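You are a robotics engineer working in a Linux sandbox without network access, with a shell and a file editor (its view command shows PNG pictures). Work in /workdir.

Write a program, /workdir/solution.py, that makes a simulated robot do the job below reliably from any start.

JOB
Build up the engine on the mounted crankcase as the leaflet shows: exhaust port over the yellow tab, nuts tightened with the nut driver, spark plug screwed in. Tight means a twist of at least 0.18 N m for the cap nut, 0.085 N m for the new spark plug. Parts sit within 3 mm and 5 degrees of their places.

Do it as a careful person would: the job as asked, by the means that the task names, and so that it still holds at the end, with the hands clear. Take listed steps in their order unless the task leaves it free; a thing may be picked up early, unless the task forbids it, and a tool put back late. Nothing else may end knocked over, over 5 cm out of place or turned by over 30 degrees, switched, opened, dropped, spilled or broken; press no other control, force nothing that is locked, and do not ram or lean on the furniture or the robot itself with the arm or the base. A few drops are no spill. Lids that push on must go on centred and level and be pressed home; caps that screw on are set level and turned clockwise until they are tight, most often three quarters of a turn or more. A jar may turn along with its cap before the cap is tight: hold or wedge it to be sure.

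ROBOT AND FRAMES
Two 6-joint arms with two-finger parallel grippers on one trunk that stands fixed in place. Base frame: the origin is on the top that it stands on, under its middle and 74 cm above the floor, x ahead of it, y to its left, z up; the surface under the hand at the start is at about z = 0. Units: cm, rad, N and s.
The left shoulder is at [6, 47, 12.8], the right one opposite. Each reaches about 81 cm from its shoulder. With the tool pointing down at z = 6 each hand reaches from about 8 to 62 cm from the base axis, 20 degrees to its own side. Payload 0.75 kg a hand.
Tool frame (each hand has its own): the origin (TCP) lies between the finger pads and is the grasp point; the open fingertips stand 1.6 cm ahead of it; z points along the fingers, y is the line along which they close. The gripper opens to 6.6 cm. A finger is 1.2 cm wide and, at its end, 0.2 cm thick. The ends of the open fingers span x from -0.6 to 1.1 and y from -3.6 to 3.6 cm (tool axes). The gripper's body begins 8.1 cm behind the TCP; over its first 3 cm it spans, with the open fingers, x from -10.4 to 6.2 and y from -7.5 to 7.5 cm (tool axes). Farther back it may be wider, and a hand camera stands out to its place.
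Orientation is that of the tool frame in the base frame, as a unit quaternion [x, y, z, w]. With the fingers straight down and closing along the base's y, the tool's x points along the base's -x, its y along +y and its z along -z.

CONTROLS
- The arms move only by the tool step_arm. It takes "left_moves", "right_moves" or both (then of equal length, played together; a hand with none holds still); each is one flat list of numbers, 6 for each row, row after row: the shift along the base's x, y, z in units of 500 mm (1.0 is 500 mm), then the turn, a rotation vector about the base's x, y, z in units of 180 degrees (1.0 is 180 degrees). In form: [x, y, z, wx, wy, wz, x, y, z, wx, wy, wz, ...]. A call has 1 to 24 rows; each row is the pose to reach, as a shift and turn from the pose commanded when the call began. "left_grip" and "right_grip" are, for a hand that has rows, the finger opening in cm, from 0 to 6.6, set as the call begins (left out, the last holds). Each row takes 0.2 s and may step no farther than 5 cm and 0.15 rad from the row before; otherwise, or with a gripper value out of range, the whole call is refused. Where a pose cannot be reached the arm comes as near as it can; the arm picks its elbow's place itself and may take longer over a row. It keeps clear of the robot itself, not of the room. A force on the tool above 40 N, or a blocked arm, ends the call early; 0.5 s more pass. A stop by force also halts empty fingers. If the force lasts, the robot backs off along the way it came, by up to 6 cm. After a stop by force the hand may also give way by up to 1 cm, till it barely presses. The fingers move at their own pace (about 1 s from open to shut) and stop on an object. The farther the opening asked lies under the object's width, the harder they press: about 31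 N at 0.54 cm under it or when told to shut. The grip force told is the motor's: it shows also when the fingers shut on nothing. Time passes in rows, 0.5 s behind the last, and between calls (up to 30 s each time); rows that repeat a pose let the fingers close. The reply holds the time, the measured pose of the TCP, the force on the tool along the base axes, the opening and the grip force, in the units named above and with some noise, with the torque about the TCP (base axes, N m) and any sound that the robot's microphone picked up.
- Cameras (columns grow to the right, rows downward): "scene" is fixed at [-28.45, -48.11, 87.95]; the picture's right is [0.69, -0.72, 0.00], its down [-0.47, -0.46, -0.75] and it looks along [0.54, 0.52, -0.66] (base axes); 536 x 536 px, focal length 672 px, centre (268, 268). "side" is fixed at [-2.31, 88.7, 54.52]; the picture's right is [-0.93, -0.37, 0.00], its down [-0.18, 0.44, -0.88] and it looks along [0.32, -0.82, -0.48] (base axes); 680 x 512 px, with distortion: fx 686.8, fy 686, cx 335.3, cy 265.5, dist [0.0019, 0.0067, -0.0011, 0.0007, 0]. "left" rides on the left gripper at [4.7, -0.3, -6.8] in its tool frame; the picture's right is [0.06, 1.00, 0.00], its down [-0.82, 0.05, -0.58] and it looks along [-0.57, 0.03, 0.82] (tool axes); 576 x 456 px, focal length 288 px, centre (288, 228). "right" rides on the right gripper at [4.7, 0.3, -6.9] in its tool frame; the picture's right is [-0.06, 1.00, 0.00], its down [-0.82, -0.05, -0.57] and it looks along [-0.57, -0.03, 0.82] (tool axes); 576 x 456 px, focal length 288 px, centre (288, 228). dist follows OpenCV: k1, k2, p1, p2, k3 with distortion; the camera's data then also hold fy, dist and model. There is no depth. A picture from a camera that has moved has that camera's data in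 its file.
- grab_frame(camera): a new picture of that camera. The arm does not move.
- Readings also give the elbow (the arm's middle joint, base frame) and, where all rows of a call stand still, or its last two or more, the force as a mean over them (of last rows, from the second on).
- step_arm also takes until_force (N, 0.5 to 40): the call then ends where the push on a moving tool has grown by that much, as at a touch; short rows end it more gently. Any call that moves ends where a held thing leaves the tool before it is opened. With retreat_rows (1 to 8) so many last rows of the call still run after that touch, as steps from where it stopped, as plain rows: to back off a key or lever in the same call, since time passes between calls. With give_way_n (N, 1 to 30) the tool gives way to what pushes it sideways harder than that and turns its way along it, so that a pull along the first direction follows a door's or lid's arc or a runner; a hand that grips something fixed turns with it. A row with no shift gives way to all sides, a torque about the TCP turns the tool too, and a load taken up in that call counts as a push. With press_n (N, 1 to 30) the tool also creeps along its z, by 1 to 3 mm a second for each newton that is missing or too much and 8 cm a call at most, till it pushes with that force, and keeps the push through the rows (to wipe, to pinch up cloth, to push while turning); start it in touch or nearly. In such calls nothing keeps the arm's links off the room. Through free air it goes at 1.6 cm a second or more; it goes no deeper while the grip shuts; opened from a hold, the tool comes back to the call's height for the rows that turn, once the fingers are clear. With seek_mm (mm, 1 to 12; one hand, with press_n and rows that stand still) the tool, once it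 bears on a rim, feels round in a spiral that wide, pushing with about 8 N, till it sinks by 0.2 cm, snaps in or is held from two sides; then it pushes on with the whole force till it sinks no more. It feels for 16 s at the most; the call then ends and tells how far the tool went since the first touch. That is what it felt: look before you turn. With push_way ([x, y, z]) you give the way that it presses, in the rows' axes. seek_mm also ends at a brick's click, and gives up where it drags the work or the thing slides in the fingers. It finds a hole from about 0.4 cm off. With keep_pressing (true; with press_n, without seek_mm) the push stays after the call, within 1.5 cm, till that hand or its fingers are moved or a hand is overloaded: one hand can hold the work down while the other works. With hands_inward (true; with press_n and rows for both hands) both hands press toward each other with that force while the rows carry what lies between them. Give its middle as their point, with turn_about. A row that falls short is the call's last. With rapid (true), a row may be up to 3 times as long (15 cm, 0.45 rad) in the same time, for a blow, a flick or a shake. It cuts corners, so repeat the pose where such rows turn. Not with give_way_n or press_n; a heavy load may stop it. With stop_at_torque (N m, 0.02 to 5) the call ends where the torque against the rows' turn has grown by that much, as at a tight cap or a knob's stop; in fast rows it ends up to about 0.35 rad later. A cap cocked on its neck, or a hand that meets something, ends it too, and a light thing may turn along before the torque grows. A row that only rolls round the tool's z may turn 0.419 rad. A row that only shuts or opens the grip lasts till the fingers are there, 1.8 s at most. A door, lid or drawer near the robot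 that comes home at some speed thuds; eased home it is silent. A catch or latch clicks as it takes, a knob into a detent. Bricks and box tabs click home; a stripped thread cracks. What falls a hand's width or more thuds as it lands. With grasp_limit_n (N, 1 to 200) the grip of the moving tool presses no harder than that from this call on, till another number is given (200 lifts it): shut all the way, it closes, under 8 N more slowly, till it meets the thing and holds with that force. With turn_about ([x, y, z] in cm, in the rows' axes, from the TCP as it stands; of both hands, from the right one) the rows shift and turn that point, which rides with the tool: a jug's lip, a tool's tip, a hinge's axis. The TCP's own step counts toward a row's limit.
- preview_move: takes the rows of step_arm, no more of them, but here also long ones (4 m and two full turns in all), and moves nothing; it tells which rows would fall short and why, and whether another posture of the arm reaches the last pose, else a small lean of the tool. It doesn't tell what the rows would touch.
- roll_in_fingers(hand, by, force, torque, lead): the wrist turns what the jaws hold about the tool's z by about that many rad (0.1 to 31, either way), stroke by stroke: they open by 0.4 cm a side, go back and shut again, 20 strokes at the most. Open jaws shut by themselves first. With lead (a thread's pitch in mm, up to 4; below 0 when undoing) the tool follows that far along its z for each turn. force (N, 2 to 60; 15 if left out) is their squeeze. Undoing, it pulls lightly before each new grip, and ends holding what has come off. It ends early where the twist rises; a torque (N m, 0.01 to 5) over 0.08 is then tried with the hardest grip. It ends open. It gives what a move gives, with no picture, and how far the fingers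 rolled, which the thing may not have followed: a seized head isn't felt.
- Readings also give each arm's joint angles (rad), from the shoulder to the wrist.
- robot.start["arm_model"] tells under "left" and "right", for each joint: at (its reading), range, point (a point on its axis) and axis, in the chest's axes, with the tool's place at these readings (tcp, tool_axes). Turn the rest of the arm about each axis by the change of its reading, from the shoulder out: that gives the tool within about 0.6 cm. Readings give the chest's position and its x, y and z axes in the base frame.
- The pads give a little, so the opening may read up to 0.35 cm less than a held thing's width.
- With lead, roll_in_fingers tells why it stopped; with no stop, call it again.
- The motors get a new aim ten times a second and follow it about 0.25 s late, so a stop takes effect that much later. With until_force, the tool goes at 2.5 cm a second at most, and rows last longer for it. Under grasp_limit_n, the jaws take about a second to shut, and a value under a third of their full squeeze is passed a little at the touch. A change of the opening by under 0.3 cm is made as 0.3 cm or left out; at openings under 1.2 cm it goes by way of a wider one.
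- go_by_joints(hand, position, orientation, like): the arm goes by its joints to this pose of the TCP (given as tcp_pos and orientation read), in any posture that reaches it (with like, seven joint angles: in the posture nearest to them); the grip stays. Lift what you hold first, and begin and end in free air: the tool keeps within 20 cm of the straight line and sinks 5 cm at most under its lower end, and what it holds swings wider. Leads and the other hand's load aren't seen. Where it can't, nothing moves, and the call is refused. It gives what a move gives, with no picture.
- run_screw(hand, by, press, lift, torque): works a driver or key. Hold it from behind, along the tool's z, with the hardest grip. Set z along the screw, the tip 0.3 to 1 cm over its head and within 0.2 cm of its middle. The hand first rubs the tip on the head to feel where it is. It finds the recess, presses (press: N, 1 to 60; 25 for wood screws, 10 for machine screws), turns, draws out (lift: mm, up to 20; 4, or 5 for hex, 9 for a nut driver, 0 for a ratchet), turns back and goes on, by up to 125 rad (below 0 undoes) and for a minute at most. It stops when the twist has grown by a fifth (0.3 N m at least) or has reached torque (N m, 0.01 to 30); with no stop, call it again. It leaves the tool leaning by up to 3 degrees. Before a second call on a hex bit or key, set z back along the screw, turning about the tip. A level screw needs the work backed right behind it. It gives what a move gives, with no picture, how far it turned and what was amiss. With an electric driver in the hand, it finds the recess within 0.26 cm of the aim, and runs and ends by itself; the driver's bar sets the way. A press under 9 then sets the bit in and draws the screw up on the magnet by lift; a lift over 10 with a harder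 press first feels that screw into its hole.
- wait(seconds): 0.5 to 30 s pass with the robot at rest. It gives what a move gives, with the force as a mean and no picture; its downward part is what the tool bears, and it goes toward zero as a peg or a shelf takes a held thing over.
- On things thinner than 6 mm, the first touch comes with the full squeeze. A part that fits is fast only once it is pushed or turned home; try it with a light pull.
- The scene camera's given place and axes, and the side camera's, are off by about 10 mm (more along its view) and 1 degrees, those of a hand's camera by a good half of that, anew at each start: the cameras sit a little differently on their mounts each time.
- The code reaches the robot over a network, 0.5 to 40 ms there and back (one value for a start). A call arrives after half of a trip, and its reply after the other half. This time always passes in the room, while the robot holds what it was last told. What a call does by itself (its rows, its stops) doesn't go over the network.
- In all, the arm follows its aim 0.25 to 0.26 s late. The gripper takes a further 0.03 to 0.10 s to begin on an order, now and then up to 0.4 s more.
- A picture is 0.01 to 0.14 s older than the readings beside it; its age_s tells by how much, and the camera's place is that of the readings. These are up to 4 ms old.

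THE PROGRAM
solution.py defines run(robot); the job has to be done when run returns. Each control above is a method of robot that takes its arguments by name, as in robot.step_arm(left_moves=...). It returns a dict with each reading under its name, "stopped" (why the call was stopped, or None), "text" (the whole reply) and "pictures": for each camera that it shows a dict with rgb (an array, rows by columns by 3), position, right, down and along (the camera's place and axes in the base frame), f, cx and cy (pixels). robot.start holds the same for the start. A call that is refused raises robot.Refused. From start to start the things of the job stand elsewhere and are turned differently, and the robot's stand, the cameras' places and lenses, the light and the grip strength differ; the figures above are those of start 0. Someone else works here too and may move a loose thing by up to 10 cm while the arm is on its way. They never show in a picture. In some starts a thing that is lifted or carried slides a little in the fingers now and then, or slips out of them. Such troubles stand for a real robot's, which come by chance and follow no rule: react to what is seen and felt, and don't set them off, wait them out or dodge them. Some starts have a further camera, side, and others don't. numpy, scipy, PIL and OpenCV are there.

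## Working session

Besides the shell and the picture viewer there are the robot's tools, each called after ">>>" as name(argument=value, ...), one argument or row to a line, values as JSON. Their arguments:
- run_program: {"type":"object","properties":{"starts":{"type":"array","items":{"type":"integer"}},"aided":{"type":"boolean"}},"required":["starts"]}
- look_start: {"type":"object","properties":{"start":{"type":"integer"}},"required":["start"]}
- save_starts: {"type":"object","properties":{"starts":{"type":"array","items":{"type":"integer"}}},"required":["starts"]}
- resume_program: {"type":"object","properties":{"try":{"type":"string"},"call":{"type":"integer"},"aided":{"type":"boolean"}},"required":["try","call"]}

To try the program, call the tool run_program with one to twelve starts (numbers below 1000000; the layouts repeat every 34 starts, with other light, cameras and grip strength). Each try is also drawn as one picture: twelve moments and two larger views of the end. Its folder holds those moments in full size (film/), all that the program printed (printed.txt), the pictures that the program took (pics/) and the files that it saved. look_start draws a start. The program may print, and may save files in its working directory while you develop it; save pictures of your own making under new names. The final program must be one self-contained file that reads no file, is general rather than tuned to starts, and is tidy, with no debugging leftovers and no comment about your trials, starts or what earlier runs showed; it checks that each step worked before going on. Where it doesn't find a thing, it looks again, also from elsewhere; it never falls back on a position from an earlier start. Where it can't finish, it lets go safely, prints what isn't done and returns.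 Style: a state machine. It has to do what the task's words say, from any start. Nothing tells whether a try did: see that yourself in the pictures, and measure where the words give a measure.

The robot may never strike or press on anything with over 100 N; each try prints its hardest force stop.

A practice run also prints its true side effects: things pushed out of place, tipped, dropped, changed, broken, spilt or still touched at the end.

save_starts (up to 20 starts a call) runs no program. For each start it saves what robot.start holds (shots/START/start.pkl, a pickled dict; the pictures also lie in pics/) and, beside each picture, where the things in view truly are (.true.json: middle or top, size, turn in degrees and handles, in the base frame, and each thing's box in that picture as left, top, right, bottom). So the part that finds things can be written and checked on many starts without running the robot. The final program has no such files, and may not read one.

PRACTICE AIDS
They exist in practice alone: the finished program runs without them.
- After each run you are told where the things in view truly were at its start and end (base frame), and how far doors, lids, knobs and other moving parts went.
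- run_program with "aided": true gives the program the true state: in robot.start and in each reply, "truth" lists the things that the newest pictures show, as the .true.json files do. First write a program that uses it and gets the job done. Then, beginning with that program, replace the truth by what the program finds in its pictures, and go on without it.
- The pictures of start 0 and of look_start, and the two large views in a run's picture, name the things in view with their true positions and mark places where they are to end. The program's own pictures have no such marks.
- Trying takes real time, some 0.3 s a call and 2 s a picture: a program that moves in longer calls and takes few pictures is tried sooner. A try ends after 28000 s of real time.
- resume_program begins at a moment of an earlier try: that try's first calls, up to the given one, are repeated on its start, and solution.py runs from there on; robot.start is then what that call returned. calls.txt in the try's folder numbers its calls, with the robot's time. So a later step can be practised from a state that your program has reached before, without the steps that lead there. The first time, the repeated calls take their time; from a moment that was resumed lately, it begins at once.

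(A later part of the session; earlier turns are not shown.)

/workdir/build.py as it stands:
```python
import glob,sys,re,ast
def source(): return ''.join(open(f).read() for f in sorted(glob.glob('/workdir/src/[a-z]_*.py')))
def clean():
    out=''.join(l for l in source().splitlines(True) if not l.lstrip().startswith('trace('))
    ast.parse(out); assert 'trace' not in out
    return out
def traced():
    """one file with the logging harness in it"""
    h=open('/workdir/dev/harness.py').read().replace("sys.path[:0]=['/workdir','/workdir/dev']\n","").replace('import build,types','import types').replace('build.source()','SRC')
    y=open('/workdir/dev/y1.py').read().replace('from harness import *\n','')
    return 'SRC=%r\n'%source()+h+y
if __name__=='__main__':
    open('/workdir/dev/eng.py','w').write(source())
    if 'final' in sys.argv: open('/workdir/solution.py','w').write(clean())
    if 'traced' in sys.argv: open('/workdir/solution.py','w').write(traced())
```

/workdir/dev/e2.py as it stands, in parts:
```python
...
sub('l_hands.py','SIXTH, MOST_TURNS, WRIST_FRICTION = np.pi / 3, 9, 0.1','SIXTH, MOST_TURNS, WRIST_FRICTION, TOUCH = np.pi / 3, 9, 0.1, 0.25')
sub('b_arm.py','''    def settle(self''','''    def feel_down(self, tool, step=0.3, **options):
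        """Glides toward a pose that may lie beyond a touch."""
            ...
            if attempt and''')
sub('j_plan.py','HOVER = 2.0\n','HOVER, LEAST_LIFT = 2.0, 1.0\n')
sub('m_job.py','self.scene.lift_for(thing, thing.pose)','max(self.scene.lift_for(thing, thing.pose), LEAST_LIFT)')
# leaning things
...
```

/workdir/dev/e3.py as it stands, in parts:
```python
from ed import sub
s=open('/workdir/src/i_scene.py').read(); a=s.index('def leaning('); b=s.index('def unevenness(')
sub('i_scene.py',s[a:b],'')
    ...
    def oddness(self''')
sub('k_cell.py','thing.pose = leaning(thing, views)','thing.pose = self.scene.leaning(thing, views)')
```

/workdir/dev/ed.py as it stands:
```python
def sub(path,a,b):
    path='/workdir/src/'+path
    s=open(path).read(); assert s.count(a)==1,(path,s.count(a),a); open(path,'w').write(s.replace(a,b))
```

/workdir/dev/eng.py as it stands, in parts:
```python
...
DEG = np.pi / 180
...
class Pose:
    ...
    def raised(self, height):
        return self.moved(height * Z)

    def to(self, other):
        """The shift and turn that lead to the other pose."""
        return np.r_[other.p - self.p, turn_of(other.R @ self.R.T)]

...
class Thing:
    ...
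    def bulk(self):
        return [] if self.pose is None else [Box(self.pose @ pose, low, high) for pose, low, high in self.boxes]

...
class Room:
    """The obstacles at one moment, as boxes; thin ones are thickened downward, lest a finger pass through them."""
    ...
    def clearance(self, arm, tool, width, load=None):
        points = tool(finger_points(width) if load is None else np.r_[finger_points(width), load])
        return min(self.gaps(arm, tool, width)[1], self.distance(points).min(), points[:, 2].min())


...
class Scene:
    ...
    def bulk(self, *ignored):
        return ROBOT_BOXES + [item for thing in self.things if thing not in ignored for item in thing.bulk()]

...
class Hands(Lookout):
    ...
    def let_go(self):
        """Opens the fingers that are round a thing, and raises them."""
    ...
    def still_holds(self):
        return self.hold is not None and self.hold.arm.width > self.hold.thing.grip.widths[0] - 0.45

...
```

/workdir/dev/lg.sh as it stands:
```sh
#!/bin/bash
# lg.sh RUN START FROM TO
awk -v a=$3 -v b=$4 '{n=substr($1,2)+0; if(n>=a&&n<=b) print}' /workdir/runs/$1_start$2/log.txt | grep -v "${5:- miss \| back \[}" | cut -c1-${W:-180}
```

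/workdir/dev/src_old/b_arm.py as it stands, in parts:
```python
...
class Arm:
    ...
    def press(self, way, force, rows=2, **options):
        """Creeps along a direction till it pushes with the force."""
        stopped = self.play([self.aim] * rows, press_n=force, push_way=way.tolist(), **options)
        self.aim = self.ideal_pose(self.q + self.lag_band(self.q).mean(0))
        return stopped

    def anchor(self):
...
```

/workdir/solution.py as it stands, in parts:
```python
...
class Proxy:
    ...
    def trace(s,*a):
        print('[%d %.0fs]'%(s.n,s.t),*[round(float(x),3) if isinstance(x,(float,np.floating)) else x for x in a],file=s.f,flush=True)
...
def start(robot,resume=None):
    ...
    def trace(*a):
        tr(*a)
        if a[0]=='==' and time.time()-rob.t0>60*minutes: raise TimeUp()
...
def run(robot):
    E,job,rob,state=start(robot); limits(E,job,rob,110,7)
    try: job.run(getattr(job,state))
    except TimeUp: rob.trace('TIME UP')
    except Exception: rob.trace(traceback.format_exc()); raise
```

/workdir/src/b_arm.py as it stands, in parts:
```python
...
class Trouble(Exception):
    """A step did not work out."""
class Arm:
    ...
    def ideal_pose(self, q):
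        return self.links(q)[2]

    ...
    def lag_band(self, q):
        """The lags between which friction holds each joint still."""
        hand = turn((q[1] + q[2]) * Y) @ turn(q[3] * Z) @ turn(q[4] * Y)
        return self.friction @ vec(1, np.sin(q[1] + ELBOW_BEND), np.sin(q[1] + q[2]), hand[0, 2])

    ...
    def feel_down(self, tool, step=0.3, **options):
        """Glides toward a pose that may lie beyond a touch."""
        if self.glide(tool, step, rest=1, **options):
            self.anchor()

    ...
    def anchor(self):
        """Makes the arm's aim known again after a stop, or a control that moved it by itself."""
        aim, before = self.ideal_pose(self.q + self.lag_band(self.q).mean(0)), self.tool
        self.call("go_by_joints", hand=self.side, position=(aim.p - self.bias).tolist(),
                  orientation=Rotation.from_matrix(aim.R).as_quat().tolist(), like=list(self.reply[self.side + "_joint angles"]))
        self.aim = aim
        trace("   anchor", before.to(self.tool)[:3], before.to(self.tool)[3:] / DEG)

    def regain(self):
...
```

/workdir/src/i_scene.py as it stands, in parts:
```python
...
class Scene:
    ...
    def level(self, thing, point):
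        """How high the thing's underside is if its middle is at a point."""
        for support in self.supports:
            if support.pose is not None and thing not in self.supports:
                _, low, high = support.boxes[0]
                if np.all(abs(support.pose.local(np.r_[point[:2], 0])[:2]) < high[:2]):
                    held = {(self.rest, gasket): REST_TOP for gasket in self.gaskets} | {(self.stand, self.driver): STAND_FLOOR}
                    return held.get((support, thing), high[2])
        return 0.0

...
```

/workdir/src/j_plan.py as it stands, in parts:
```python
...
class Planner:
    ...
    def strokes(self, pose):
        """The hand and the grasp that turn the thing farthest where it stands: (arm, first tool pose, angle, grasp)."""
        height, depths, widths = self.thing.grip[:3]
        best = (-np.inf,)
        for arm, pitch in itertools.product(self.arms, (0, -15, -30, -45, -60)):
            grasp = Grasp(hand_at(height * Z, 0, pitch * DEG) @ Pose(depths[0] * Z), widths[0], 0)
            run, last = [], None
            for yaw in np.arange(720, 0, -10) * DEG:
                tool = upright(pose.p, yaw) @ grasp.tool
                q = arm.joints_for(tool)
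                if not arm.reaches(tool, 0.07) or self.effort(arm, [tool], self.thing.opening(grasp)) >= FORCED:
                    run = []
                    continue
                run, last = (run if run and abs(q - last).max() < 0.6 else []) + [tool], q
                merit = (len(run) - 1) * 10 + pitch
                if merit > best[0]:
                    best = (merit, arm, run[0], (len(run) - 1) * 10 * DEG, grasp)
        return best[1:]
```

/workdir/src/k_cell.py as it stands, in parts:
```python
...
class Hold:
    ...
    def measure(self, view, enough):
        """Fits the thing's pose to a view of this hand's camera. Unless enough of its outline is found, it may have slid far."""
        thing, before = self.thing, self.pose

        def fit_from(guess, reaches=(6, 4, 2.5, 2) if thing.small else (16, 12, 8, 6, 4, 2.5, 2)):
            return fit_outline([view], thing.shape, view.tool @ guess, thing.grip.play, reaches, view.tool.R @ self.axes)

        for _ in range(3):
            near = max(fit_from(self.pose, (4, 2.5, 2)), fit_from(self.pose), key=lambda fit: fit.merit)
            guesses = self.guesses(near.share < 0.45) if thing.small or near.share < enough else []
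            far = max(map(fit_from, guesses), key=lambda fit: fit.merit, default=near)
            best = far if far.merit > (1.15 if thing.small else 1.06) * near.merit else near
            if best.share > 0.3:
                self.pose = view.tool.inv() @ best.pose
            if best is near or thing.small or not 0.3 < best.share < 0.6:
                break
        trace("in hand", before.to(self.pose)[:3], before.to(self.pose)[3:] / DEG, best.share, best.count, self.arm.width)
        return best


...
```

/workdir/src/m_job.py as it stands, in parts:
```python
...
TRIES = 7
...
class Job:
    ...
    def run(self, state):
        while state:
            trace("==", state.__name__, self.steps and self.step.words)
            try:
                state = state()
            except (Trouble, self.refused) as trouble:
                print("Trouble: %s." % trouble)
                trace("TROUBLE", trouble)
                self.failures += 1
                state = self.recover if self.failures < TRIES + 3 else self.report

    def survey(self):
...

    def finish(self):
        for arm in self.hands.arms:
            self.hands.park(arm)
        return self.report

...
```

```bash
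cd /workdir/dev; python3 - <<'E'
from ed import sub
sub('b_arm.py',"""        aim, before = self.ideal_pose(self.q + self.lag_band(self.q).mean(0)), self.tool
""","""        aim = self.ideal_pose(self.q + self.lag_band(self.q).mean(0))
        trace("   anchor", self.tool.p)
""")
sub('b_arm.py',"""        trace("   anchor", before.to(self.tool)[:3], before.to(self.tool)[3:] / DEG)
""","")
sub('k_cell.py',"""        thing, before = self.thing, self.pose

        def fit_from""","""        thing = self.thing
        trace("   held at", self.pose.p) if not setattr(self, "before", self.pose) and False else None

        def fit_from""")
sub('k_cell.py','trace("in hand", before.to(self.pose)[:3], before.to(self.pose)[3:] / DEG','trace("in hand", self.before.to(self.pose)[:3], self.before.to(self.pose)[3:] / DEG')
sub('j_plan.py',"""        return best[1:]
""","""        if best[0] == -np.inf:
            raise Trouble("no hand can turn the %s" % self.thing.name)
        return best[1:]
""")
sub('m_job.py',"""                state = self.recover if self.failures < TRIES + 3 else self.report
""","""                state = self.recover if self.failures < TRIES + 3 else self.report if state == self.abandon else self.abandon
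""")
sub('m_job.py',"""    def finish(self):
""","""    def abandon(self):
        \"\"\"The last resort: what is still held goes straight down to whatever is below it, and is let go there.\"\"\"
        hands, hold = self.hands, self.hands.hold
        if hands.still_holds():
            room, load, tool = Room(self.scene.bulk(hold.thing)), hold.pose(hold.thing.points), hold.arm.tool
            while room.clearance(hold.arm, tool, hold.width, load) > 0.3:
                tool = tool.raised(-0.2)
            hold.arm.feel_down(tool, 0.6)
            hold.thing.pose = hold.where
        if hands.around:
            hands.let_go()
        return self.report

    def finish(self):
""")
E
cd ..; python3 build.py final; python3 - <<'E'
import ast,re,collections
s=open('/workdir/solution.py').read(); t=ast.parse(s)
# names defined but never used
words=collections.Counter(re.findall(r'[A-Za-z_]\w*',s))
for n in ast.walk(t):
    if isinstance(n,(ast.FunctionDef,ast.ClassDef)) and words[n.name]<2: print('unused',n.name)
    if isinstance(n,ast.Name) and isinstance(n.ctx,ast.Store) and words[n.id]<2: print('unused name',n.id,n.lineno)
    if isinstance(n,ast.Attribute) and isinstance(n.ctx,ast.Store) and words[n.attr]<2: print('unused attr',n.attr,n.lineno)
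    if isinstance(n,ast.FunctionDef):
        st={x.id for x in ast.walk(n) if isinstance(x,ast.Name) and isinstance(x.ctx,ast.Store)}|{a.arg for a in n.args.args}
        ld={x.id for x in ast.walk(n) if isinstance(x,ast.Name) and isinstance(x.ctx,ast.Load)}
        u=st-ld-{'_','self'}
        if u: print(n.name,n.lineno,u)
print(max(map(len,s.splitlines())),len(s.splitlines()),sum(len(l)>130 for l in s.splitlines()))
E
```

```text
unused __matmul__
unused __call__
level 1139 {'low'}
start_thread 1906 {'attempt'}
engage 1936 {'place'}
138 2182 16
```

```bash
cd /workdir/dev; python3 - <<'E'
from ed import sub
sub('i_scene.py',"""                _, low, high = support.boxes[0]
""","""                high = support.boxes[0].high
""")
E
cd ..; python3 build.py traced; cd dev; timeout 300 python3 fake.py 16 17 | grep -v port; cd ..; python3 - <<'E'
import sys,types,os
os.makedirs('/tmp/t',exist_ok=True); os.chdir('/tmp/t')
import pickle
m=types.ModuleType('solution'); exec(compile(open('/workdir/solution.py').read(),'solution.py','exec'),m.__dict__)
class R:
    Refused=type('Refused',(Exception,),{}); start=pickle.load(open('/workdir/shots/0/start.pkl','rb'))
    def go_by_joints(s,**a): raise s.Refused('no')
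m.run(R()); print(open('log.txt').read()[-600:])
E
```

```text
   The engine is built.
010_start0 sim 992 calls 438 cpu 56
Trouble: no.
Trouble: no.
Trouble: no.
Trouble: no.
Trouble: no.
Trouble: no.
Trouble: no.
Trouble: no.
Trouble: no.
Trouble: no.
Not done: fit the base gasket; fit the barrel; fit the head gasket; fit the head; start cap nut 1; start cap nut 2; start cap nut 3; start cap nut 4; tighten cap nut 1; tighten cap nut 2; tighten cap nut 3; tighten cap nut 4; put the driver back; screw in the spark plug.
t
[4 0s]    anchor [28.99 30.26 29.45]
[5 0s] TROUBLE no
[5 0s] == recover fit the base gasket
[5 0s]    anchor [28.99 30.26 29.45]
[6 0s] TROUBLE no
[6 0s] == recover fit the base gasket
[6 0s]    anchor [28.99 30.26 29.45]
[7 0s] TROUBLE no
[7 0s] == recover fit the base gasket
[7 0s]    anchor [28.99 30.26 29.45]
[8 0s] TROUBLE no
[8 0s] == recover fit the base gasket
[8 0s]    anchor [28.99 30.26 29.45]
[9 0s] TROUBLE no
[9 0s] == recover fit the base gasket
[9 0s]    anchor [28.99 30.26 29.45]
[10 0s] TROUBLE no
[10 0s] == abandon fit the base gasket
[10 0s] == report fit the base gasket
```

>>> run_program(
  starts=[174,176,177,179,180,181,183,194,195,197,200,202],
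)

```text
start 174: the program ran to its end; ended at 1466 s after 697 calls; force stops 0; side effects: none; picture: runs/025_start174/film.png
truly, at the start (base frame, cm): green base gasket middle [35.0, 30.5, 1.6], turned -105.0 degrees; finned cylinder barrel middle [15.6, 29.7, 2.7], turned -70.0 degrees; copper head gasket middle [32.5, 21.3, 1.6], turned -105.0 degrees; cylinder head middle [38.1, 10.6, 1.3], turned 74.0 degrees; cap nut middle [30.6, 0.2, 0.7], turned 29.0 degrees; cap nut middle [26.4, -0.6, 1.5], turned 142.0 degrees; cap nut middle [9.3, 3.3, 0.7], turned 83.0 degrees; cap nut middle [29.9, -15.0, 2.3], turned -23.0 degrees; new spark plug middle [30.5, -29.1, 1.0], turned 166.0 degrees; peg board middle [25.4, -14.8, 1.0], turned -68.0 degrees; gasket rest middle [33.8, 25.9, 0.8], turned -105.0 degrees; engine leaflet middle [54.4, 5.3, 13.3], turned -91.0 degrees; teal nut driver middle [39.4, -43.0, 8.5], turned -112.0 degrees
truly, at the end (base frame, cm): green base gasket middle [22.1, 2.0, 9.9], turned 90.0 degrees; finned cylinder barrel middle [21.5, 2.0, 12.6], turned -90.0 degrees; copper head gasket middle [22.0, 2.0, 15.4], turned 0.0 degrees; cylinder head middle [22.0, 2.0, 16.8], turned -91.0 degrees; cap nut middle [24.1, 4.2, 17.4], turned 53.0 degrees; cap nut middle [24.2, -0.1, 17.4], turned 138.0 degrees; cap nut middle [19.8, 4.2, 17.4], turned -89.0 degrees; cap nut middle [19.8, -0.1, 17.4], turned 127.0 degrees; new spark plug middle [22.0, 2.0, 19.8], turned 61.0 degrees; teal nut driver middle [39.3, -42.9, 8.5], turned -22.0 degrees; nut driver stand middle [39.3, -43.0, 2.0], turned -112.0 degrees; gasket rest middle [33.8, 25.9, 0.8], turned -105.0 degrees
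Done: fit the base gasket.
Done: fit the barrel.
Done: fit the head gasket.
Done: fit the head.
Trouble: the right hand was stopped on its way up.
Done: start cap nut 1.
Done: start cap nut 2.
Done: start cap nut 3.
Done: start cap nut 4.
Done: tighten cap nut 1.
Done: tighten cap nut 2.
Done: tighten cap nut 3.
Done: tighten cap nut 4.
Done: put the driver back.
Done: screw in the spark plug.
The engine is built.

start 176: the program ran to its end; ended at 1430 s after 716 calls; force stops 0; side effects: none; picture: runs/025_start176/film.png
truly, at the start (base frame, cm): green base gasket middle [26.4, 30.5, 1.6], turned -84.0 degrees; finned cylinder barrel middle [8.6, -7.8, 2.7], turned 79.0 degrees; copper head gasket middle [27.5, 21.0, 1.6], turned -84.0 degrees; cylinder head middle [22.0, 4.5, 1.3], turned -36.0 degrees; cap nut middle [11.6, -1.1, 0.7], turned 60.0 degrees; cap nut middle [17.6, -35.2, 0.7], turned -6.0 degrees; cap nut middle [38.8, -12.4, 0.7], turned 176.0 degrees; cap nut middle [26.9, -4.8, 1.5], turned 161.0 degrees; new spark plug middle [9.6, -20.1, 1.0], turned -72.0 degrees; gasket rest middle [27.0, 25.7, 0.8], turned -84.0 degrees; engine leaflet middle [53.6, -2.3, 13.3], turned -87.0 degrees; peg board middle [26.0, -35.0, 1.0], turned -90.0 degrees; teal nut driver middle [38.7, -44.8, 8.5], turned -61.0 degrees
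truly, at the end (base frame, cm): green base gasket middle [22.0, -8.1, 9.9], turned 180.0 degrees; finned cylinder barrel middle [21.4, -7.9, 12.6], turned -90.0 degrees; copper head gasket middle [22.0, -8.0, 15.4], turned -90.0 degrees; cylinder head middle [22.0, -8.0, 16.8], turned 179.0 degrees; cap nut middle [24.2, -5.8, 17.4], turned 83.0 degrees; cap nut middle [24.2, -10.1, 17.4], turned 109.0 degrees; cap nut middle [19.9, -10.1, 17.4], turned 101.0 degrees; cap nut middle [19.9, -5.8, 17.4], turned 138.0 degrees; new spark plug middle [22.0, -8.0, 19.8], turned 74.0 degrees; teal nut driver middle [38.7, -44.9, 8.5], turned -61.0 degrees; nut driver stand middle [38.7, -44.9, 2.0], turned -61.0 degrees; peg board middle [26.0, -35.0, 1.0], turned -90.0 degrees; gasket rest middle [27.0, 25.8, 0.8], turned -84.0 degrees
Done: fit the base gasket.
Done: fit the barrel.
Done: fit the head gasket.
Done: fit the head.
Done: start cap nut 1.
Done: start cap nut 2.
Done: start cap nut 3.
Done: start cap nut 4.
Done: tighten cap nut 1.
Done: tighten cap nut 2.
Done: tighten cap nut 3.
Done: tighten cap nut 4.
Done: put the driver back.
Done: screw in the spark plug.
The engine is built.

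start 177: the program ran to its end; ended at 1607 s after 816 calls; force stops 0; side effects: none; picture: runs/025_start177/film.png
truly, at the start (base frame, cm): green base gasket middle [29.3, 39.0, 1.6], turned -51.0 degrees; finned cylinder barrel middle [46.1, 4.5, 2.7], turned -79.0 degrees; copper head gasket middle [35.3, 31.5, 1.6], turned -51.0 degrees; cylinder head middle [10.6, 29.6, 1.3], turned 30.0 degrees; cap nut middle [36.1, -6.0, 0.7], turned -52.0 degrees; cap nut middle [27.0, 12.3, 1.5], turned -165.0 degrees; cap nut middle [26.7, -6.6, 0.7], turned -43.0 degrees; cap nut middle [40.4, -25.2, 0.7], turned -136.0 degrees; new spark plug middle [51.1, -7.7, 1.0], turned 57.0 degrees; teal nut driver middle [36.7, -40.3, 8.5], turned -107.0 degrees; gasket rest middle [32.3, 35.3, 0.8], turned -51.0 degrees; nut driver stand middle [36.7, -40.3, 2.0], turned -107.0 degrees; peg board middle [33.7, -24.2, 1.0], turned -68.0 degrees; engine leaflet middle [66.8, 16.3, 13.3], turned -90.0 degrees
truly, at the end (base frame, cm): green base gasket middle [32.0, 6.9, 9.9], turned 0.0 degrees; finned cylinder barrel middle [31.4, 7.0, 12.6], turned -90.0 degrees; copper head gasket middle [32.1, 6.9, 15.4], turned 180.0 degrees; cylinder head middle [31.9, 7.1, 16.8], turned 0.0 degrees; cap nut middle [29.8, 9.2, 17.4], turned -156.0 degrees; cap nut middle [34.2, 9.2, 17.4], turned 70.0 degrees; cap nut middle [34.2, 4.8, 17.4], turned 23.0 degrees; cap nut middle [29.8, 4.8, 17.4], turned 37.0 degrees; new spark plug middle [31.9, 7.1, 19.8], turned 3.0 degrees; teal nut driver middle [36.8, -40.3, 8.5], turned -78.0 degrees; nut driver stand middle [36.8, -40.4, 2.0], turned -107.0 degrees; gasket rest middle [32.3, 35.3, 0.8], turned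 -51.0 degrees; peg board middle [33.6, -24.2, 1.0], turned -68.0 degrees
Done: fit the base gasket.
Done: fit the barrel.
Done: fit the head gasket.
Done: fit the head.
Done: start cap nut 1.
Done: start cap nut 2.
Trouble: the cap nut 3 can't be put in its place as it is held.
Done: start cap nut 3.
Done: start cap nut 4.
Done: tighten cap nut 1.
Done: tighten cap nut 2.
Done: tighten cap nut 3.
Done: tighten cap nut 4.
Done: put the driver back.
Done: screw in the spark plug.
The engine is built.

start 179: the program ran to its end; ended at 1804 s after 882 calls; force stops 0; side effects: none; picture: runs/025_start179/film.png
truly, at the start (base frame, cm): green base gasket middle [22.8, 26.0, 1.6], turned -70.0 degrees; finned cylinder barrel middle [37.0, 16.7, 2.7], turned -4.0 degrees; copper head gasket middle [26.1, 17.0, 1.6], turned -70.0 degrees; cylinder head middle [9.4, 21.7, 1.3], turned -160.0 degrees; cap nut middle [31.0, -13.3, 0.7], turned 126.0 degrees; cap nut middle [32.5, 0.2, 1.5], turned 87.0 degrees; cap nut middle [15.2, -5.5, 0.7], turned -146.0 degrees; cap nut middle [40.5, -13.1, 0.7], turned -8.0 degrees; new spark plug middle [32.2, -7.5, 1.0], turned 142.0 degrees; gasket rest middle [24.5, 21.5, 0.8], turned -70.0 degrees; peg board middle [31.0, -25.0, 1.0], turned -90.0 degrees; engine leaflet middle [57.3, 5.8, 13.3], turned -99.0 degrees; teal nut driver middle [36.4, -42.9, 8.5], turned -104.0 degrees
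truly, at the end (base frame, cm): green base gasket middle [27.0, 2.0, 9.9], turned 180.0 degrees; finned cylinder barrel middle [26.4, 2.0, 12.6], turned -90.0 degrees; copper head gasket middle [27.1, 1.9, 15.4], turned 0.0 degrees; cylinder head middle [27.0, 2.0, 16.8], turned 0.0 degrees; cap nut middle [29.2, 4.2, 17.4], turned 20.0 degrees; cap nut middle [24.8, 4.2, 17.4], turned 69.0 degrees; cap nut middle [29.2, -0.2, 17.4], turned -130.0 degrees; cap nut middle [24.8, -0.2, 17.4], turned -63.0 degrees; new spark plug middle [27.0, 2.0, 19.8], turned 153.0 degrees; teal nut driver middle [36.3, -42.8, 8.5], turned -104.0 degrees; nut driver stand middle [36.4, -42.9, 2.0], turned -104.0 degrees; peg board middle [31.0, -25.0, 1.0], turned -90.0 degrees; gasket rest middle [24.5, 21.5, 0.8], turned -70.0 degrees
Done: fit the base gasket.
Trouble: the left arm was stopped on its way.
Done: fit the barrel.
Done: fit the head gasket.
Done: fit the head.
Done: start cap nut 1.
Done: start cap nut 2.
Done: start cap nut 3.
Done: start cap nut 4.
Done: tighten cap nut 1.
Done: tighten cap nut 2.
Done: tighten cap nut 3.
Done: tighten cap nut 4.
Done: put the driver back.
Done: screw in the spark plug.
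The engine is built.

start 180: the program ran to its end; ended at 1389 s after 716 calls; force stops 0; side effects: none; picture: runs/025_start180/film.png
truly, at the start (base frame, cm): green base gasket middle [41.0, 25.4, 1.6], turned -92.0 degrees; finned cylinder barrel middle [39.6, -16.8, 2.7], turned -148.0 degrees; copper head gasket middle [40.6, 15.8, 1.6], turned -92.0 degrees; cylinder head middle [24.6, 8.3, 1.3], turned -30.0 degrees; cap nut middle [22.1, -3.9, 0.7], turned 30.0 degrees; cap nut middle [44.4, -4.7, 0.7], turned 7.0 degrees; cap nut middle [40.9, -0.8, 0.7], turned -168.0 degrees; cap nut middle [37.7, -40.4, 2.3], turned 168.0 degrees; new spark plug middle [21.7, -16.9, 1.0], turned -122.0 degrees; gasket rest middle [40.8, 20.6, 0.8], turned -92.0 degrees; engine leaflet middle [59.7, -6.9, 13.3], turned -83.0 degrees; peg board middle [38.4, -35.4, 1.0], turned -89.0 degrees; teal nut driver middle [33.9, -50.1, 8.5], turned -87.0 degrees
truly, at the end (base frame, cm): green base gasket middle [32.1, -8.0, 9.9], turned 0.0 degrees; finned cylinder barrel middle [31.5, -8.0, 12.6], turned -90.0 degrees; copper head gasket middle [32.0, -8.0, 15.4], turned 180.0 degrees; cylinder head middle [32.0, -8.0, 16.8], turned 180.0 degrees; cap nut middle [34.2, -5.8, 17.4], turned -157.0 degrees; cap nut middle [29.8, -10.2, 17.4], turned 7.0 degrees; cap nut middle [29.8, -5.8, 17.4], turned -100.0 degrees; cap nut middle [34.2, -10.2, 17.4], turned 97.0 degrees; new spark plug middle [32.0, -8.0, 19.8], turned 75.0 degrees; teal nut driver middle [33.8, -50.0, 8.5], turned -27.0 degrees; nut driver stand middle [33.8, -50.1, 2.0], turned -87.0 degrees; peg board middle [38.4, -35.4, 1.0], turned -89.0 degrees; gasket rest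 middle [40.8, 20.6, 0.8], turned -92.0 degrees
Done: fit the base gasket.
Done: fit the barrel.
Done: fit the head gasket.
Done: fit the head.
Trouble: the cap nut 1 is not where it was.
Done: start cap nut 1.
Done: start cap nut 2.
Done: start cap nut 3.
Done: start cap nut 4.
Done: tighten cap nut 1.
Done: tighten cap nut 2.
Done: tighten cap nut 3.
Done: tighten cap nut 4.
Done: put the driver back.
Done: screw in the spark plug.
The engine is built.

start 181: the program ran to its end; ended at 1367 s after 717 calls; force stops 1, the hardest at 40 N; side effects: none; picture: runs/025_start181/film.png
truly, at the start (base frame, cm): green base gasket middle [32.0, 29.8, 1.6], turned -124.0 degrees; finned cylinder barrel middle [43.6, -9.1, 2.7], turned -102.0 degrees; copper head gasket middle [26.6, 21.8, 1.6], turned -124.0 degrees; cylinder head middle [34.7, 4.4, 1.3], turned -10.0 degrees; cap nut middle [32.1, -46.0, 0.7], turned -39.0 degrees; cap nut middle [26.8, -9.8, 1.5], turned -10.0 degrees; cap nut middle [26.0, -17.6, 0.7], turned -73.0 degrees; cap nut middle [22.5, -33.1, 2.3], turned 129.0 degrees; new spark plug middle [47.2, -31.1, 1.0], turned 82.0 degrees; peg board middle [27.9, -29.9, 1.0], turned -105.0 degrees; teal nut driver middle [47.9, -48.5, 8.5], turned -88.0 degrees; gasket rest middle [29.3, 25.8, 0.8], turned -124.0 degrees; nut driver stand middle [47.9, -48.5, 2.0], turned -88.0 degrees; engine leaflet middle [65.5, -7.2, 13.3], turned -93.0 degrees
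truly, at the end (base frame, cm): green base gasket middle [32.0, -8.0, 9.9], turned 0.0 degrees; finned cylinder barrel middle [31.5, -7.9, 12.6], turned -90.0 degrees; copper head gasket middle [32.0, -7.9, 15.4], turned -90.0 degrees; cylinder head middle [32.1, -8.0, 16.8], turned 0.0 degrees; cap nut middle [34.2, -5.8, 17.4], turned -67.0 degrees; cap nut middle [34.2, -10.1, 17.4], turned 140.0 degrees; cap nut middle [29.9, -5.8, 17.4], turned -28.0 degrees; cap nut middle [29.9, -10.1, 17.4], turned -125.0 degrees; new spark plug middle [32.1, -8.0, 19.8], turned 120.0 degrees; teal nut driver middle [47.8, -48.6, 8.5], turned 32.0 degrees; nut driver stand middle [47.7, -48.7, 2.0], turned -88.0 degrees; peg board middle [27.9, -29.9, 1.0], turned -105.0 degrees; gasket rest middle [29.3, 25.8, 0.8], turned -124.0 degrees
Done: fit the base gasket.
Done: fit the barrel.
Done: fit the head gasket.
Done: fit the head.
Done: start cap nut 1.
Done: start cap nut 2.
Done: start cap nut 3.
Done: start cap nut 4.
Done: tighten cap nut 1.
Done: tighten cap nut 2.
Done: tighten cap nut 3.
Done: tighten cap nut 4.
Done: put the driver back.
Done: screw in the spark plug.
The engine is built.

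start 183: the program ran to its end; ended at 1386 s after 705 calls; force stops 0; side effects: none; picture: runs/025_start183/film.png
truly, at the start (base frame, cm): green base gasket middle [37.0, 12.7, 1.6], turned -94.0 degrees; finned cylinder barrel middle [20.4, -3.5, 2.7], turned -14.0 degrees; copper head gasket middle [36.3, 3.2, 1.6], turned -94.0 degrees; cylinder head middle [24.4, 16.8, 1.3], turned -115.0 degrees; cap nut middle [42.1, -28.6, 0.7], turned 82.0 degrees; cap nut middle [44.6, -38.5, 0.7], turned 81.0 degrees; cap nut middle [28.7, -37.6, 0.7], turned 124.0 degrees; cap nut middle [28.8, -33.6, 0.7], turned 81.0 degrees; new spark plug middle [17.9, -16.1, 1.0], turned -7.0 degrees; teal nut driver middle [32.6, -55.6, 8.5], turned -52.0 degrees; peg board middle [36.0, -35.0, 1.0], turned -90.0 degrees; nut driver stand middle [32.6, -55.6, 2.0], turned -52.0 degrees; engine leaflet middle [58.6, -13.5, 13.3], turned -100.0 degrees
truly, at the end (base frame, cm): green base gasket middle [32.0, -8.1, 9.9], turned 180.0 degrees; finned cylinder barrel middle [31.5, -8.0, 12.6], turned -90.0 degrees; copper head gasket middle [32.0, -8.0, 15.4], turned -90.0 degrees; cylinder head middle [32.0, -8.0, 16.8], turned -1.0 degrees; cap nut middle [29.9, -10.1, 17.4], turned -24.0 degrees; cap nut middle [34.2, -5.8, 17.4], turned -9.0 degrees; cap nut middle [34.2, -10.1, 17.4], turned -85.0 degrees; cap nut middle [29.9, -5.8, 17.4], turned -177.0 degrees; new spark plug middle [32.0, -8.0, 19.8], turned 161.0 degrees; teal nut driver middle [32.6, -55.7, 8.5], turned 8.0 degrees; nut driver stand middle [32.5, -55.7, 2.0], turned -52.0 degrees; peg board middle [36.0, -35.0, 1.0], turned -90.0 degrees
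Done: fit the base gasket.
Done: fit the barrel.
Done: fit the head gasket.
Done: fit the head.
Done: start cap nut 1.
Done: start cap nut 2.
Done: start cap nut 3.
Done: start cap nut 4.
Done: tighten cap nut 1.
Done: tighten cap nut 2.
Done: tighten cap nut 3.
Done: tighten cap nut 4.
Done: put the driver back.
Done: screw in the spark plug.
The engine is built.

start 194: the program ran to its end; ended at 1652 s after 765 calls; force stops 0; side effects: none; picture: runs/025_start194/film.png
truly, at the start (base frame, cm): green base gasket middle [41.2, 37.1, 1.6], turned -71.0 degrees; finned cylinder barrel middle [43.3, 13.8, 2.7], turned 128.0 degrees; copper head gasket middle [44.3, 28.0, 1.6], turned -71.0 degrees; cylinder head middle [8.7, 25.8, 1.3], turned 59.0 degrees; cap nut middle [31.3, -35.0, 0.7], turned 1.0 degrees; cap nut middle [41.8, -1.0, 0.7], turned -165.0 degrees; cap nut middle [38.1, -13.8, 0.7], turned -179.0 degrees; cap nut middle [23.4, -17.0, 0.7], turned 8.0 degrees; new spark plug middle [42.0, -8.4, 1.0], turned 69.0 degrees; peg board middle [36.0, -25.0, 1.0], turned -90.0 degrees; teal nut driver middle [37.3, -42.7, 8.5], turned -117.0 degrees; gasket rest middle [42.8, 32.5, 0.8], turned -71.0 degrees; nut driver stand middle [37.3, -42.7, 2.0], turned -117.0 degrees
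truly, at the end (base frame, cm): green base gasket middle [32.0, 2.0, 9.9], turned 0.0 degrees; finned cylinder barrel middle [31.4, 2.0, 12.6], turned -90.0 degrees; copper head gasket middle [31.9, 2.0, 15.4], turned 90.0 degrees; cylinder head middle [32.0, 2.0, 16.8], turned -1.0 degrees; cap nut middle [29.8, 4.2, 17.4], turned -179.0 degrees; cap nut middle [29.8, -0.1, 17.4], turned -176.0 degrees; cap nut middle [34.1, 4.2, 17.4], turned 36.0 degrees; cap nut middle [34.2, -0.1, 17.4], turned 76.0 degrees; new spark plug middle [32.0, 2.0, 19.8], turned 98.0 degrees; teal nut driver middle [37.2, -42.9, 8.5], turned 2.0 degrees; nut driver stand middle [37.2, -42.9, 2.0], turned -117.0 degrees; gasket rest middle [42.8, 32.5, 0.8], turned -71.0 degrees; peg board middle [36.0, -25.0, 1.0], turned -90.0 degrees
Done: fit the base gasket.
Done: fit the barrel.
Done: fit the head gasket.
Done: fit the head.
Done: start cap nut 1.
Done: start cap nut 2.
Done: start cap nut 3.
Done: start cap nut 4.
Done: tighten cap nut 1.
Done: tighten cap nut 2.
Done: tighten cap nut 3.
Done: tighten cap nut 4.
Done: put the driver back.
Done: screw in the spark plug.
The engine is built.

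start 195: the program ran to its end; ended at 725 s after 430 calls; force stops 0; side effects: none; picture: runs/025_start195/film.png
truly, at the start (base frame, cm): green base gasket middle [41.4, 36.6, 1.6], turned -71.0 degrees; finned cylinder barrel middle [48.4, 1.3, 2.7], turned -145.0 degrees; copper head gasket middle [44.6, 27.5, 1.6], turned -71.0 degrees; cylinder head middle [17.6, 32.1, 1.3], turned -20.0 degrees; cap nut middle [36.7, -2.0, 0.7], turned -110.0 degrees; cap nut middle [21.1, 2.9, 0.7], turned 168.0 degrees; cap nut middle [25.9, -26.2, 0.7], turned 143.0 degrees; cap nut middle [44.3, -19.2, 0.7], turned 41.0 degrees; new spark plug middle [47.7, -10.7, 1.0], turned 6.0 degrees; peg board middle [32.9, -15.1, 1.0], turned -91.0 degrees; gasket rest middle [43.0, 32.0, 0.8], turned -71.0 degrees; teal nut driver middle [49.9, -32.2, 8.5], turned -98.0 degrees; engine leaflet middle [66.5, 17.7, 13.3], turned -88.0 degrees; nut driver stand middle [49.9, -32.2, 2.0], turned -98.0 degrees
truly, at the end (base frame, cm): green base gasket middle [32.0, 7.0, 9.9], turned 180.0 degrees; finned cylinder barrel middle [31.4, 7.0, 12.7], turned -90.0 degrees; copper head gasket middle [32.1, 7.0, 15.4], turned 90.0 degrees; cylinder head middle [31.9, 7.1, 16.8], turned 90.0 degrees; cap nut middle [29.9, 9.1, 18.1], turned 165.0 degrees; cap nut middle [34.1, 4.9, 18.1], turned 45.0 degrees; cap nut middle [34.1, 9.1, 18.1], turned 30.0 degrees; cap nut middle [29.9, 4.9, 18.1], turned -90.0 degrees; new spark plug middle [47.7, -10.7, 1.0], turned 6.0 degrees; gasket rest middle [43.0, 32.0, 0.8], turned -71.0 degrees; nut driver stand middle [49.9, -32.2, 2.0], turned -98.0 degrees; teal nut driver middle [45.4, -26.2, 1.3], turned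 171.0 degrees
Done: fit the base gasket.
Done: fit the barrel.
Done: fit the head gasket.
Done: fit the head.
Done: start cap nut 1.
Done: start cap nut 2.
Done: start cap nut 3.
Done: start cap nut 4.
Trouble: the right arm was stopped on its way.
Trouble: no hand can take the nut driver as it lies.
Trouble: no hand can take the nut driver as it lies.
Trouble: no hand can take the nut driver as it lies.
Not done: tighten cap nut 1; tighten cap nut 2; tighten cap nut 3; tighten cap nut 4; put the driver back; screw in the spark plug.

start 197: the program ran to its end; ended at 1504 s after 725 calls; force stops 0; side effects: none; picture: runs/025_start197/film.png
truly, at the start (base frame, cm): green base gasket middle [25.6, 30.9, 1.6], turned -85.0 degrees; finned cylinder barrel middle [40.8, 16.1, 2.7], turned 5.0 degrees; copper head gasket middle [26.4, 21.3, 1.6], turned -85.0 degrees; cylinder head middle [2.3, 20.6, 1.3], turned 42.0 degrees; cap nut middle [33.8, 11.3, 0.7], turned 12.0 degrees; cap nut middle [19.5, -30.0, 0.7], turned 53.0 degrees; cap nut middle [37.1, -18.0, 0.7], turned 166.0 degrees; cap nut middle [19.0, -26.6, 0.7], turned -73.0 degrees; new spark plug middle [37.4, -9.3, 1.0], turned 34.0 degrees; gasket rest middle [26.0, 26.1, 0.8], turned -85.0 degrees; engine leaflet middle [57.3, 5.7, 13.3], turned -91.0 degrees; peg board middle [34.8, -27.1, 1.0], turned -98.0 degrees; teal nut driver middle [21.7, -40.8, 8.5], turned -111.0 degrees
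truly, at the end (base frame, cm): green base gasket middle [22.1, 1.9, 9.9], turned 180.0 degrees; finned cylinder barrel middle [21.5, 2.0, 12.6], turned -90.0 degrees; copper head gasket middle [22.0, 2.0, 15.4], turned 90.0 degrees; cylinder head middle [22.0, 2.0, 16.8], turned 179.0 degrees; cap nut middle [24.2, 4.2, 17.4], turned 7.0 degrees; cap nut middle [24.2, -0.2, 17.4], turned 38.0 degrees; cap nut middle [19.8, -0.2, 17.4], turned -107.0 degrees; cap nut middle [19.8, 4.2, 17.4], turned 124.0 degrees; new spark plug middle [22.0, 2.0, 19.8], turned 136.0 degrees; teal nut driver middle [21.6, -40.8, 8.5], turned 173.0 degrees; nut driver stand middle [21.6, -40.8, 2.0], turned -97.0 degrees; peg board middle [34.8, -27.2, 1.0], turned -98.0 degrees; gasket rest middle [26.0, 26.1, 0.8], turned -85.0 degrees
Done: fit the base gasket.
Done: fit the barrel.
Done: fit the head gasket.
Done: fit the head.
Done: start cap nut 1.
Done: start cap nut 2.
Done: start cap nut 3.
Done: start cap nut 4.
Done: tighten cap nut 1.
Done: tighten cap nut 2.
Done: tighten cap nut 3.
Done: tighten cap nut 4.
Done: put the driver back.
Trouble: the right arm was stopped on its way.
Done: screw in the spark plug.
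The engine is built.

start 200: the program ran to its end; ended at 985 s after 647 calls; force stops 0; side effects: none; picture: runs/025_start200/film.png
truly, at the start (base frame, cm): green base gasket middle [33.3, 29.6, 1.6], turned -103.0 degrees; finned cylinder barrel middle [16.9, 10.5, 2.7], turned 150.0 degrees; copper head gasket middle [31.1, 20.3, 1.6], turned -103.0 degrees; cylinder head middle [3.3, 20.8, 1.3], turned -165.0 degrees; cap nut middle [18.3, -39.1, 0.7], turned 36.0 degrees; cap nut middle [36.4, -43.9, 0.7], turned -118.0 degrees; cap nut middle [20.2, -22.2, 0.7], turned -90.0 degrees; cap nut middle [35.0, -5.2, 0.7], turned 98.0 degrees; new spark plug middle [7.6, -16.3, 1.0], turned 146.0 degrees; peg board middle [32.6, -38.0, 1.0], turned -114.0 degrees; gasket rest middle [32.2, 25.0, 0.8], turned -103.0 degrees; engine leaflet middle [56.0, -6.3, 13.3], turned -86.0 degrees; teal nut driver middle [28.5, -55.6, 8.5], turned -99.0 degrees; nut driver stand middle [28.5, -55.6, 2.0], turned -99.0 degrees
truly, at the end (base frame, cm): green base gasket middle [22.0, -8.0, 9.9], turned 90.0 degrees; finned cylinder barrel middle [21.4, -8.0, 12.7], turned -90.0 degrees; copper head gasket middle [22.0, -8.0, 15.4], turned -90.0 degrees; cylinder head middle [22.0, -7.9, 16.8], turned 90.0 degrees; cap nut middle [18.3, -39.1, 0.7], turned 36.0 degrees; cap nut middle [36.3, 0.3, 0.7], turned -15.0 degrees; cap nut middle [20.2, -22.2, 0.7], turned -90.0 degrees; cap nut middle [19.9, -10.1, 18.1], turned 105.0 degrees; new spark plug middle [7.6, -16.3, 1.0], turned 146.0 degrees; teal nut driver middle [28.5, -55.6, 8.5], turned -99.0 degrees; nut driver stand middle [28.5, -55.6, 2.0], turned -99.0 degrees; peg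 board middle [32.5, -37.9, 1.0], turned -114.0 degrees; gasket rest middle [32.2, 25.0, 0.8], turned -103.0 degrees
Done: fit the base gasket.
Done: fit the barrel.
Done: fit the head gasket.
Done: fit the head.
Done: start cap nut 1.
Trouble: the right hand was stopped on its way up.
Trouble: the cap nut 2 does not go into its place.
Trouble: the cap nut 2 does not go into its place.
Trouble: the cap nut 2 does not go into its place.
Trouble: the cap nut 2 does not go into its place.
Trouble: the cap nut 2 does not go into its place.
Trouble: no hand can take the cap nut 2 as it lies.
Not done: start cap nut 2; start cap nut 3; start cap nut 4; tighten cap nut 1; tighten cap nut 2; tighten cap nut 3; tighten cap nut 4; put the driver back; screw in the spark plug.

start 202: the program ran to its end; ended at 1638 s after 805 calls; force stops 0; side effects: none; picture: runs/025_start202/film.png
truly, at the start (base frame, cm): green base gasket middle [37.1, 18.7, 1.6], turned -98.0 degrees; finned cylinder barrel middle [51.4, 23.6, 2.7], turned 29.0 degrees; copper head gasket middle [35.8, 9.2, 1.6], turned -98.0 degrees; cylinder head middle [23.2, 12.9, 1.3], turned -53.0 degrees; cap nut middle [26.3, -12.6, 0.7], turned 68.0 degrees; cap nut middle [18.8, 3.5, 0.7], turned -24.0 degrees; cap nut middle [19.9, -15.7, 0.7], turned 94.0 degrees; cap nut middle [44.4, -11.5, 0.7], turned -166.0 degrees; new spark plug middle [34.0, -14.5, 1.0], turned 111.0 degrees; peg board middle [31.0, -30.0, 1.0], turned -90.0 degrees; gasket rest middle [36.5, 14.0, 0.8], turned -98.0 degrees; teal nut driver middle [38.3, -49.4, 8.5], turned -83.0 degrees; engine leaflet middle [56.6, -5.3, 13.3], turned -90.0 degrees; nut driver stand middle [38.3, -49.4, 2.0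], turned -83.0 degrees
truly, at the end (base frame, cm): green base gasket middle [27.0, -3.0, 9.9], turned -180.0 degrees; finned cylinder barrel middle [26.4, -3.0, 12.6], turned -90.0 degrees; copper head gasket middle [27.1, -3.0, 15.4], turned -90.0 degrees; cylinder head middle [27.0, -3.0, 16.8], turned 0.0 degrees; cap nut middle [29.2, -5.1, 17.4], turned -35.0 degrees; cap nut middle [24.9, -5.1, 17.4], turned 0.0 degrees; cap nut middle [24.9, -0.8, 17.4], turned 48.0 degrees; cap nut middle [29.2, -0.8, 17.4], turned 4.0 degrees; new spark plug middle [27.0, -3.0, 19.8], turned 52.0 degrees; teal nut driver middle [38.3, -49.4, 8.5], turned -83.0 degrees; nut driver stand middle [38.3, -49.4, 2.0], turned -83.0 degrees; peg board middle [31.0, -30.0, 1.0], turned -90.0 degrees
Done: fit the base gasket.
Trouble: the barrel is not where it was.
Done: fit the barrel.
Done: fit the head gasket.
Done: fit the head.
Done: start cap nut 1.
Done: start cap nut 2.
Done: start cap nut 3.
Done: start cap nut 4.
Done: tighten cap nut 1.
Done: tighten cap nut 2.
Done: tighten cap nut 3.
Done: tighten cap nut 4.
Done: put the driver back.
Done: screw in the spark plug.
The engine is built.
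```

```bash
cd /workdir; W=200 dev/lg.sh 025 195 370 430 " miss \|anchor" | tail -60; echo; grep -n "cap nut 2" runs/025_start200/log.txt | head -3
```

```text
[384 636s] == find tighten cap nut 1
[386 638s]    look
[386 638s] confirm nut driver 0.831 353.194 tint 1.0 [0.08 0.02 0.08] [-0.12 -0.03 -0.04]
[386 638s] == decide tighten cap nut 1
[386 638s] off seat [ 20.36 -36.94 -15.65] [-0.07 -0.12 -7.91]
[386 638s] == take tighten cap nut 1
[386 638s] plan right 1.527 2.58 0.0 tilts 29.943 30.0 True
[390 647s]    look
[390 647s] confirm nut driver 0.708 122.45 tint 1.0 [-0.05 -0.05  0.03] [-0.14  0.08  0.39]
[393 654s] gripped 2.52 2.58 [ 0.03 -0.08  0.19] [-1.3 -1.8  3.9]
[395 655s]    look
[395 655s] in hand [ 0.02 -0.01  0.01] [ 0.04  0.11 -0.02] 0.85 233.667 2.52
[395 655s] == put tighten cap nut 1
[395 655s] carry 1.131
[396 658s]   > step_arm {} | stopped in row 6 (right hand): the held thing left the tool; the commanded pose is now the measured one | stopped in row 6 (right hand): the held thing left the tool; the 
[396 658s] TROUBLE the right arm was stopped on its way
[396 658s] == recover tighten cap nut 1
[399 661s] == find tighten cap nut 1
[402 665s]    look
[405 670s]    look
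[405 670s] leaning 0.238 [ 45.99 -12.86   7.02] 8.132
[405 670s] confirm nut driver 0.163 127.805 tint 0.169 [ 0.56  0.14 -0.02] [ 1.27 -0.61  2.74]
[405 670s] == search tighten cap nut 1
[407 676s]    look
[409 680s]    look
[411 684s]    look
[411 684s] located peg board 1.158 0.931
[411 684s] located nut driver 1.078 0.705
[413 687s]    look
[415 691s]    look
[415 691s] leaning 0.686 [ 45.41 -25.98   1.42] 89.849
[415 691s] confirm nut driver 0.66 530.301 tint 1.0 [0. 0. 0.] [ 0.07  0.32 -0.04]
[415 691s] == decide tighten cap nut 1
[415 691s] off seat [ 16.78 -24.23 -15.93] [ 85.24 -29.91  17.47]
[415 691s] == take tighten cap nut 1
[415 691s] TROUBLE no hand can take the nut driver as it lies
[415 691s] == recover tighten cap nut 1
[417 696s] == find tighten cap nut 1
[419 699s]    look
[421 703s]    look
[421 703s] leaning 0.646 [ 45.4  -25.97   1.4 ] 89.91
[421 703s] confirm nut driver 0.645 517.07 tint 1.0 [ 0. -0.  0.] [ 0.01  0.03 -0.  ]
[421 703s] == decide tighten cap nut 1
[421 703s] off seat [ 16.78 -24.23 -15.94] [ 85.2  -30.18  17.71]
[421 703s] == take tighten cap nut 1
[421 703s] TROUBLE no hand can take the nut driver as it lies
[421 703s] == recover tighten cap nut 1
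[423 708s] == find tighten cap nut 1
[425 712s]    look
[427 715s]    look
[427 715s] leaning 0.658 [ 45.39 -25.95   1.41] 89.871
[427 715s] confirm nut driver 0.638 510.966 tint 1.0 [ 0.  0. -0.] [ 0.06  0.27 -0.03]
[427 715s] == decide tighten cap nut 1
[427 715s] off seat [ 16.77 -24.21 -15.93] [ 85.26 -29.92  17.41]
[427 715s] == take tighten cap nut 1
[427 715s] TROUBLE no hand can take the nut driver as it lies
[427 715s] == recover tighten cap nut 1
[429 720s] == give_up tighten cap nut 1
[429 720s] == finish tighten cap nut 1
[430 725s] == report tighten cap nut 1

292:[246 420s] == find start cap nut 2
295:[252 430s] located cap nut 2 0.63 0.704
300:[259 443s] confirm cap nut 2 0.627 470.892 tint 0.0 [-0.01  0.   -0.01] [0.28 0.32 0.17]
```

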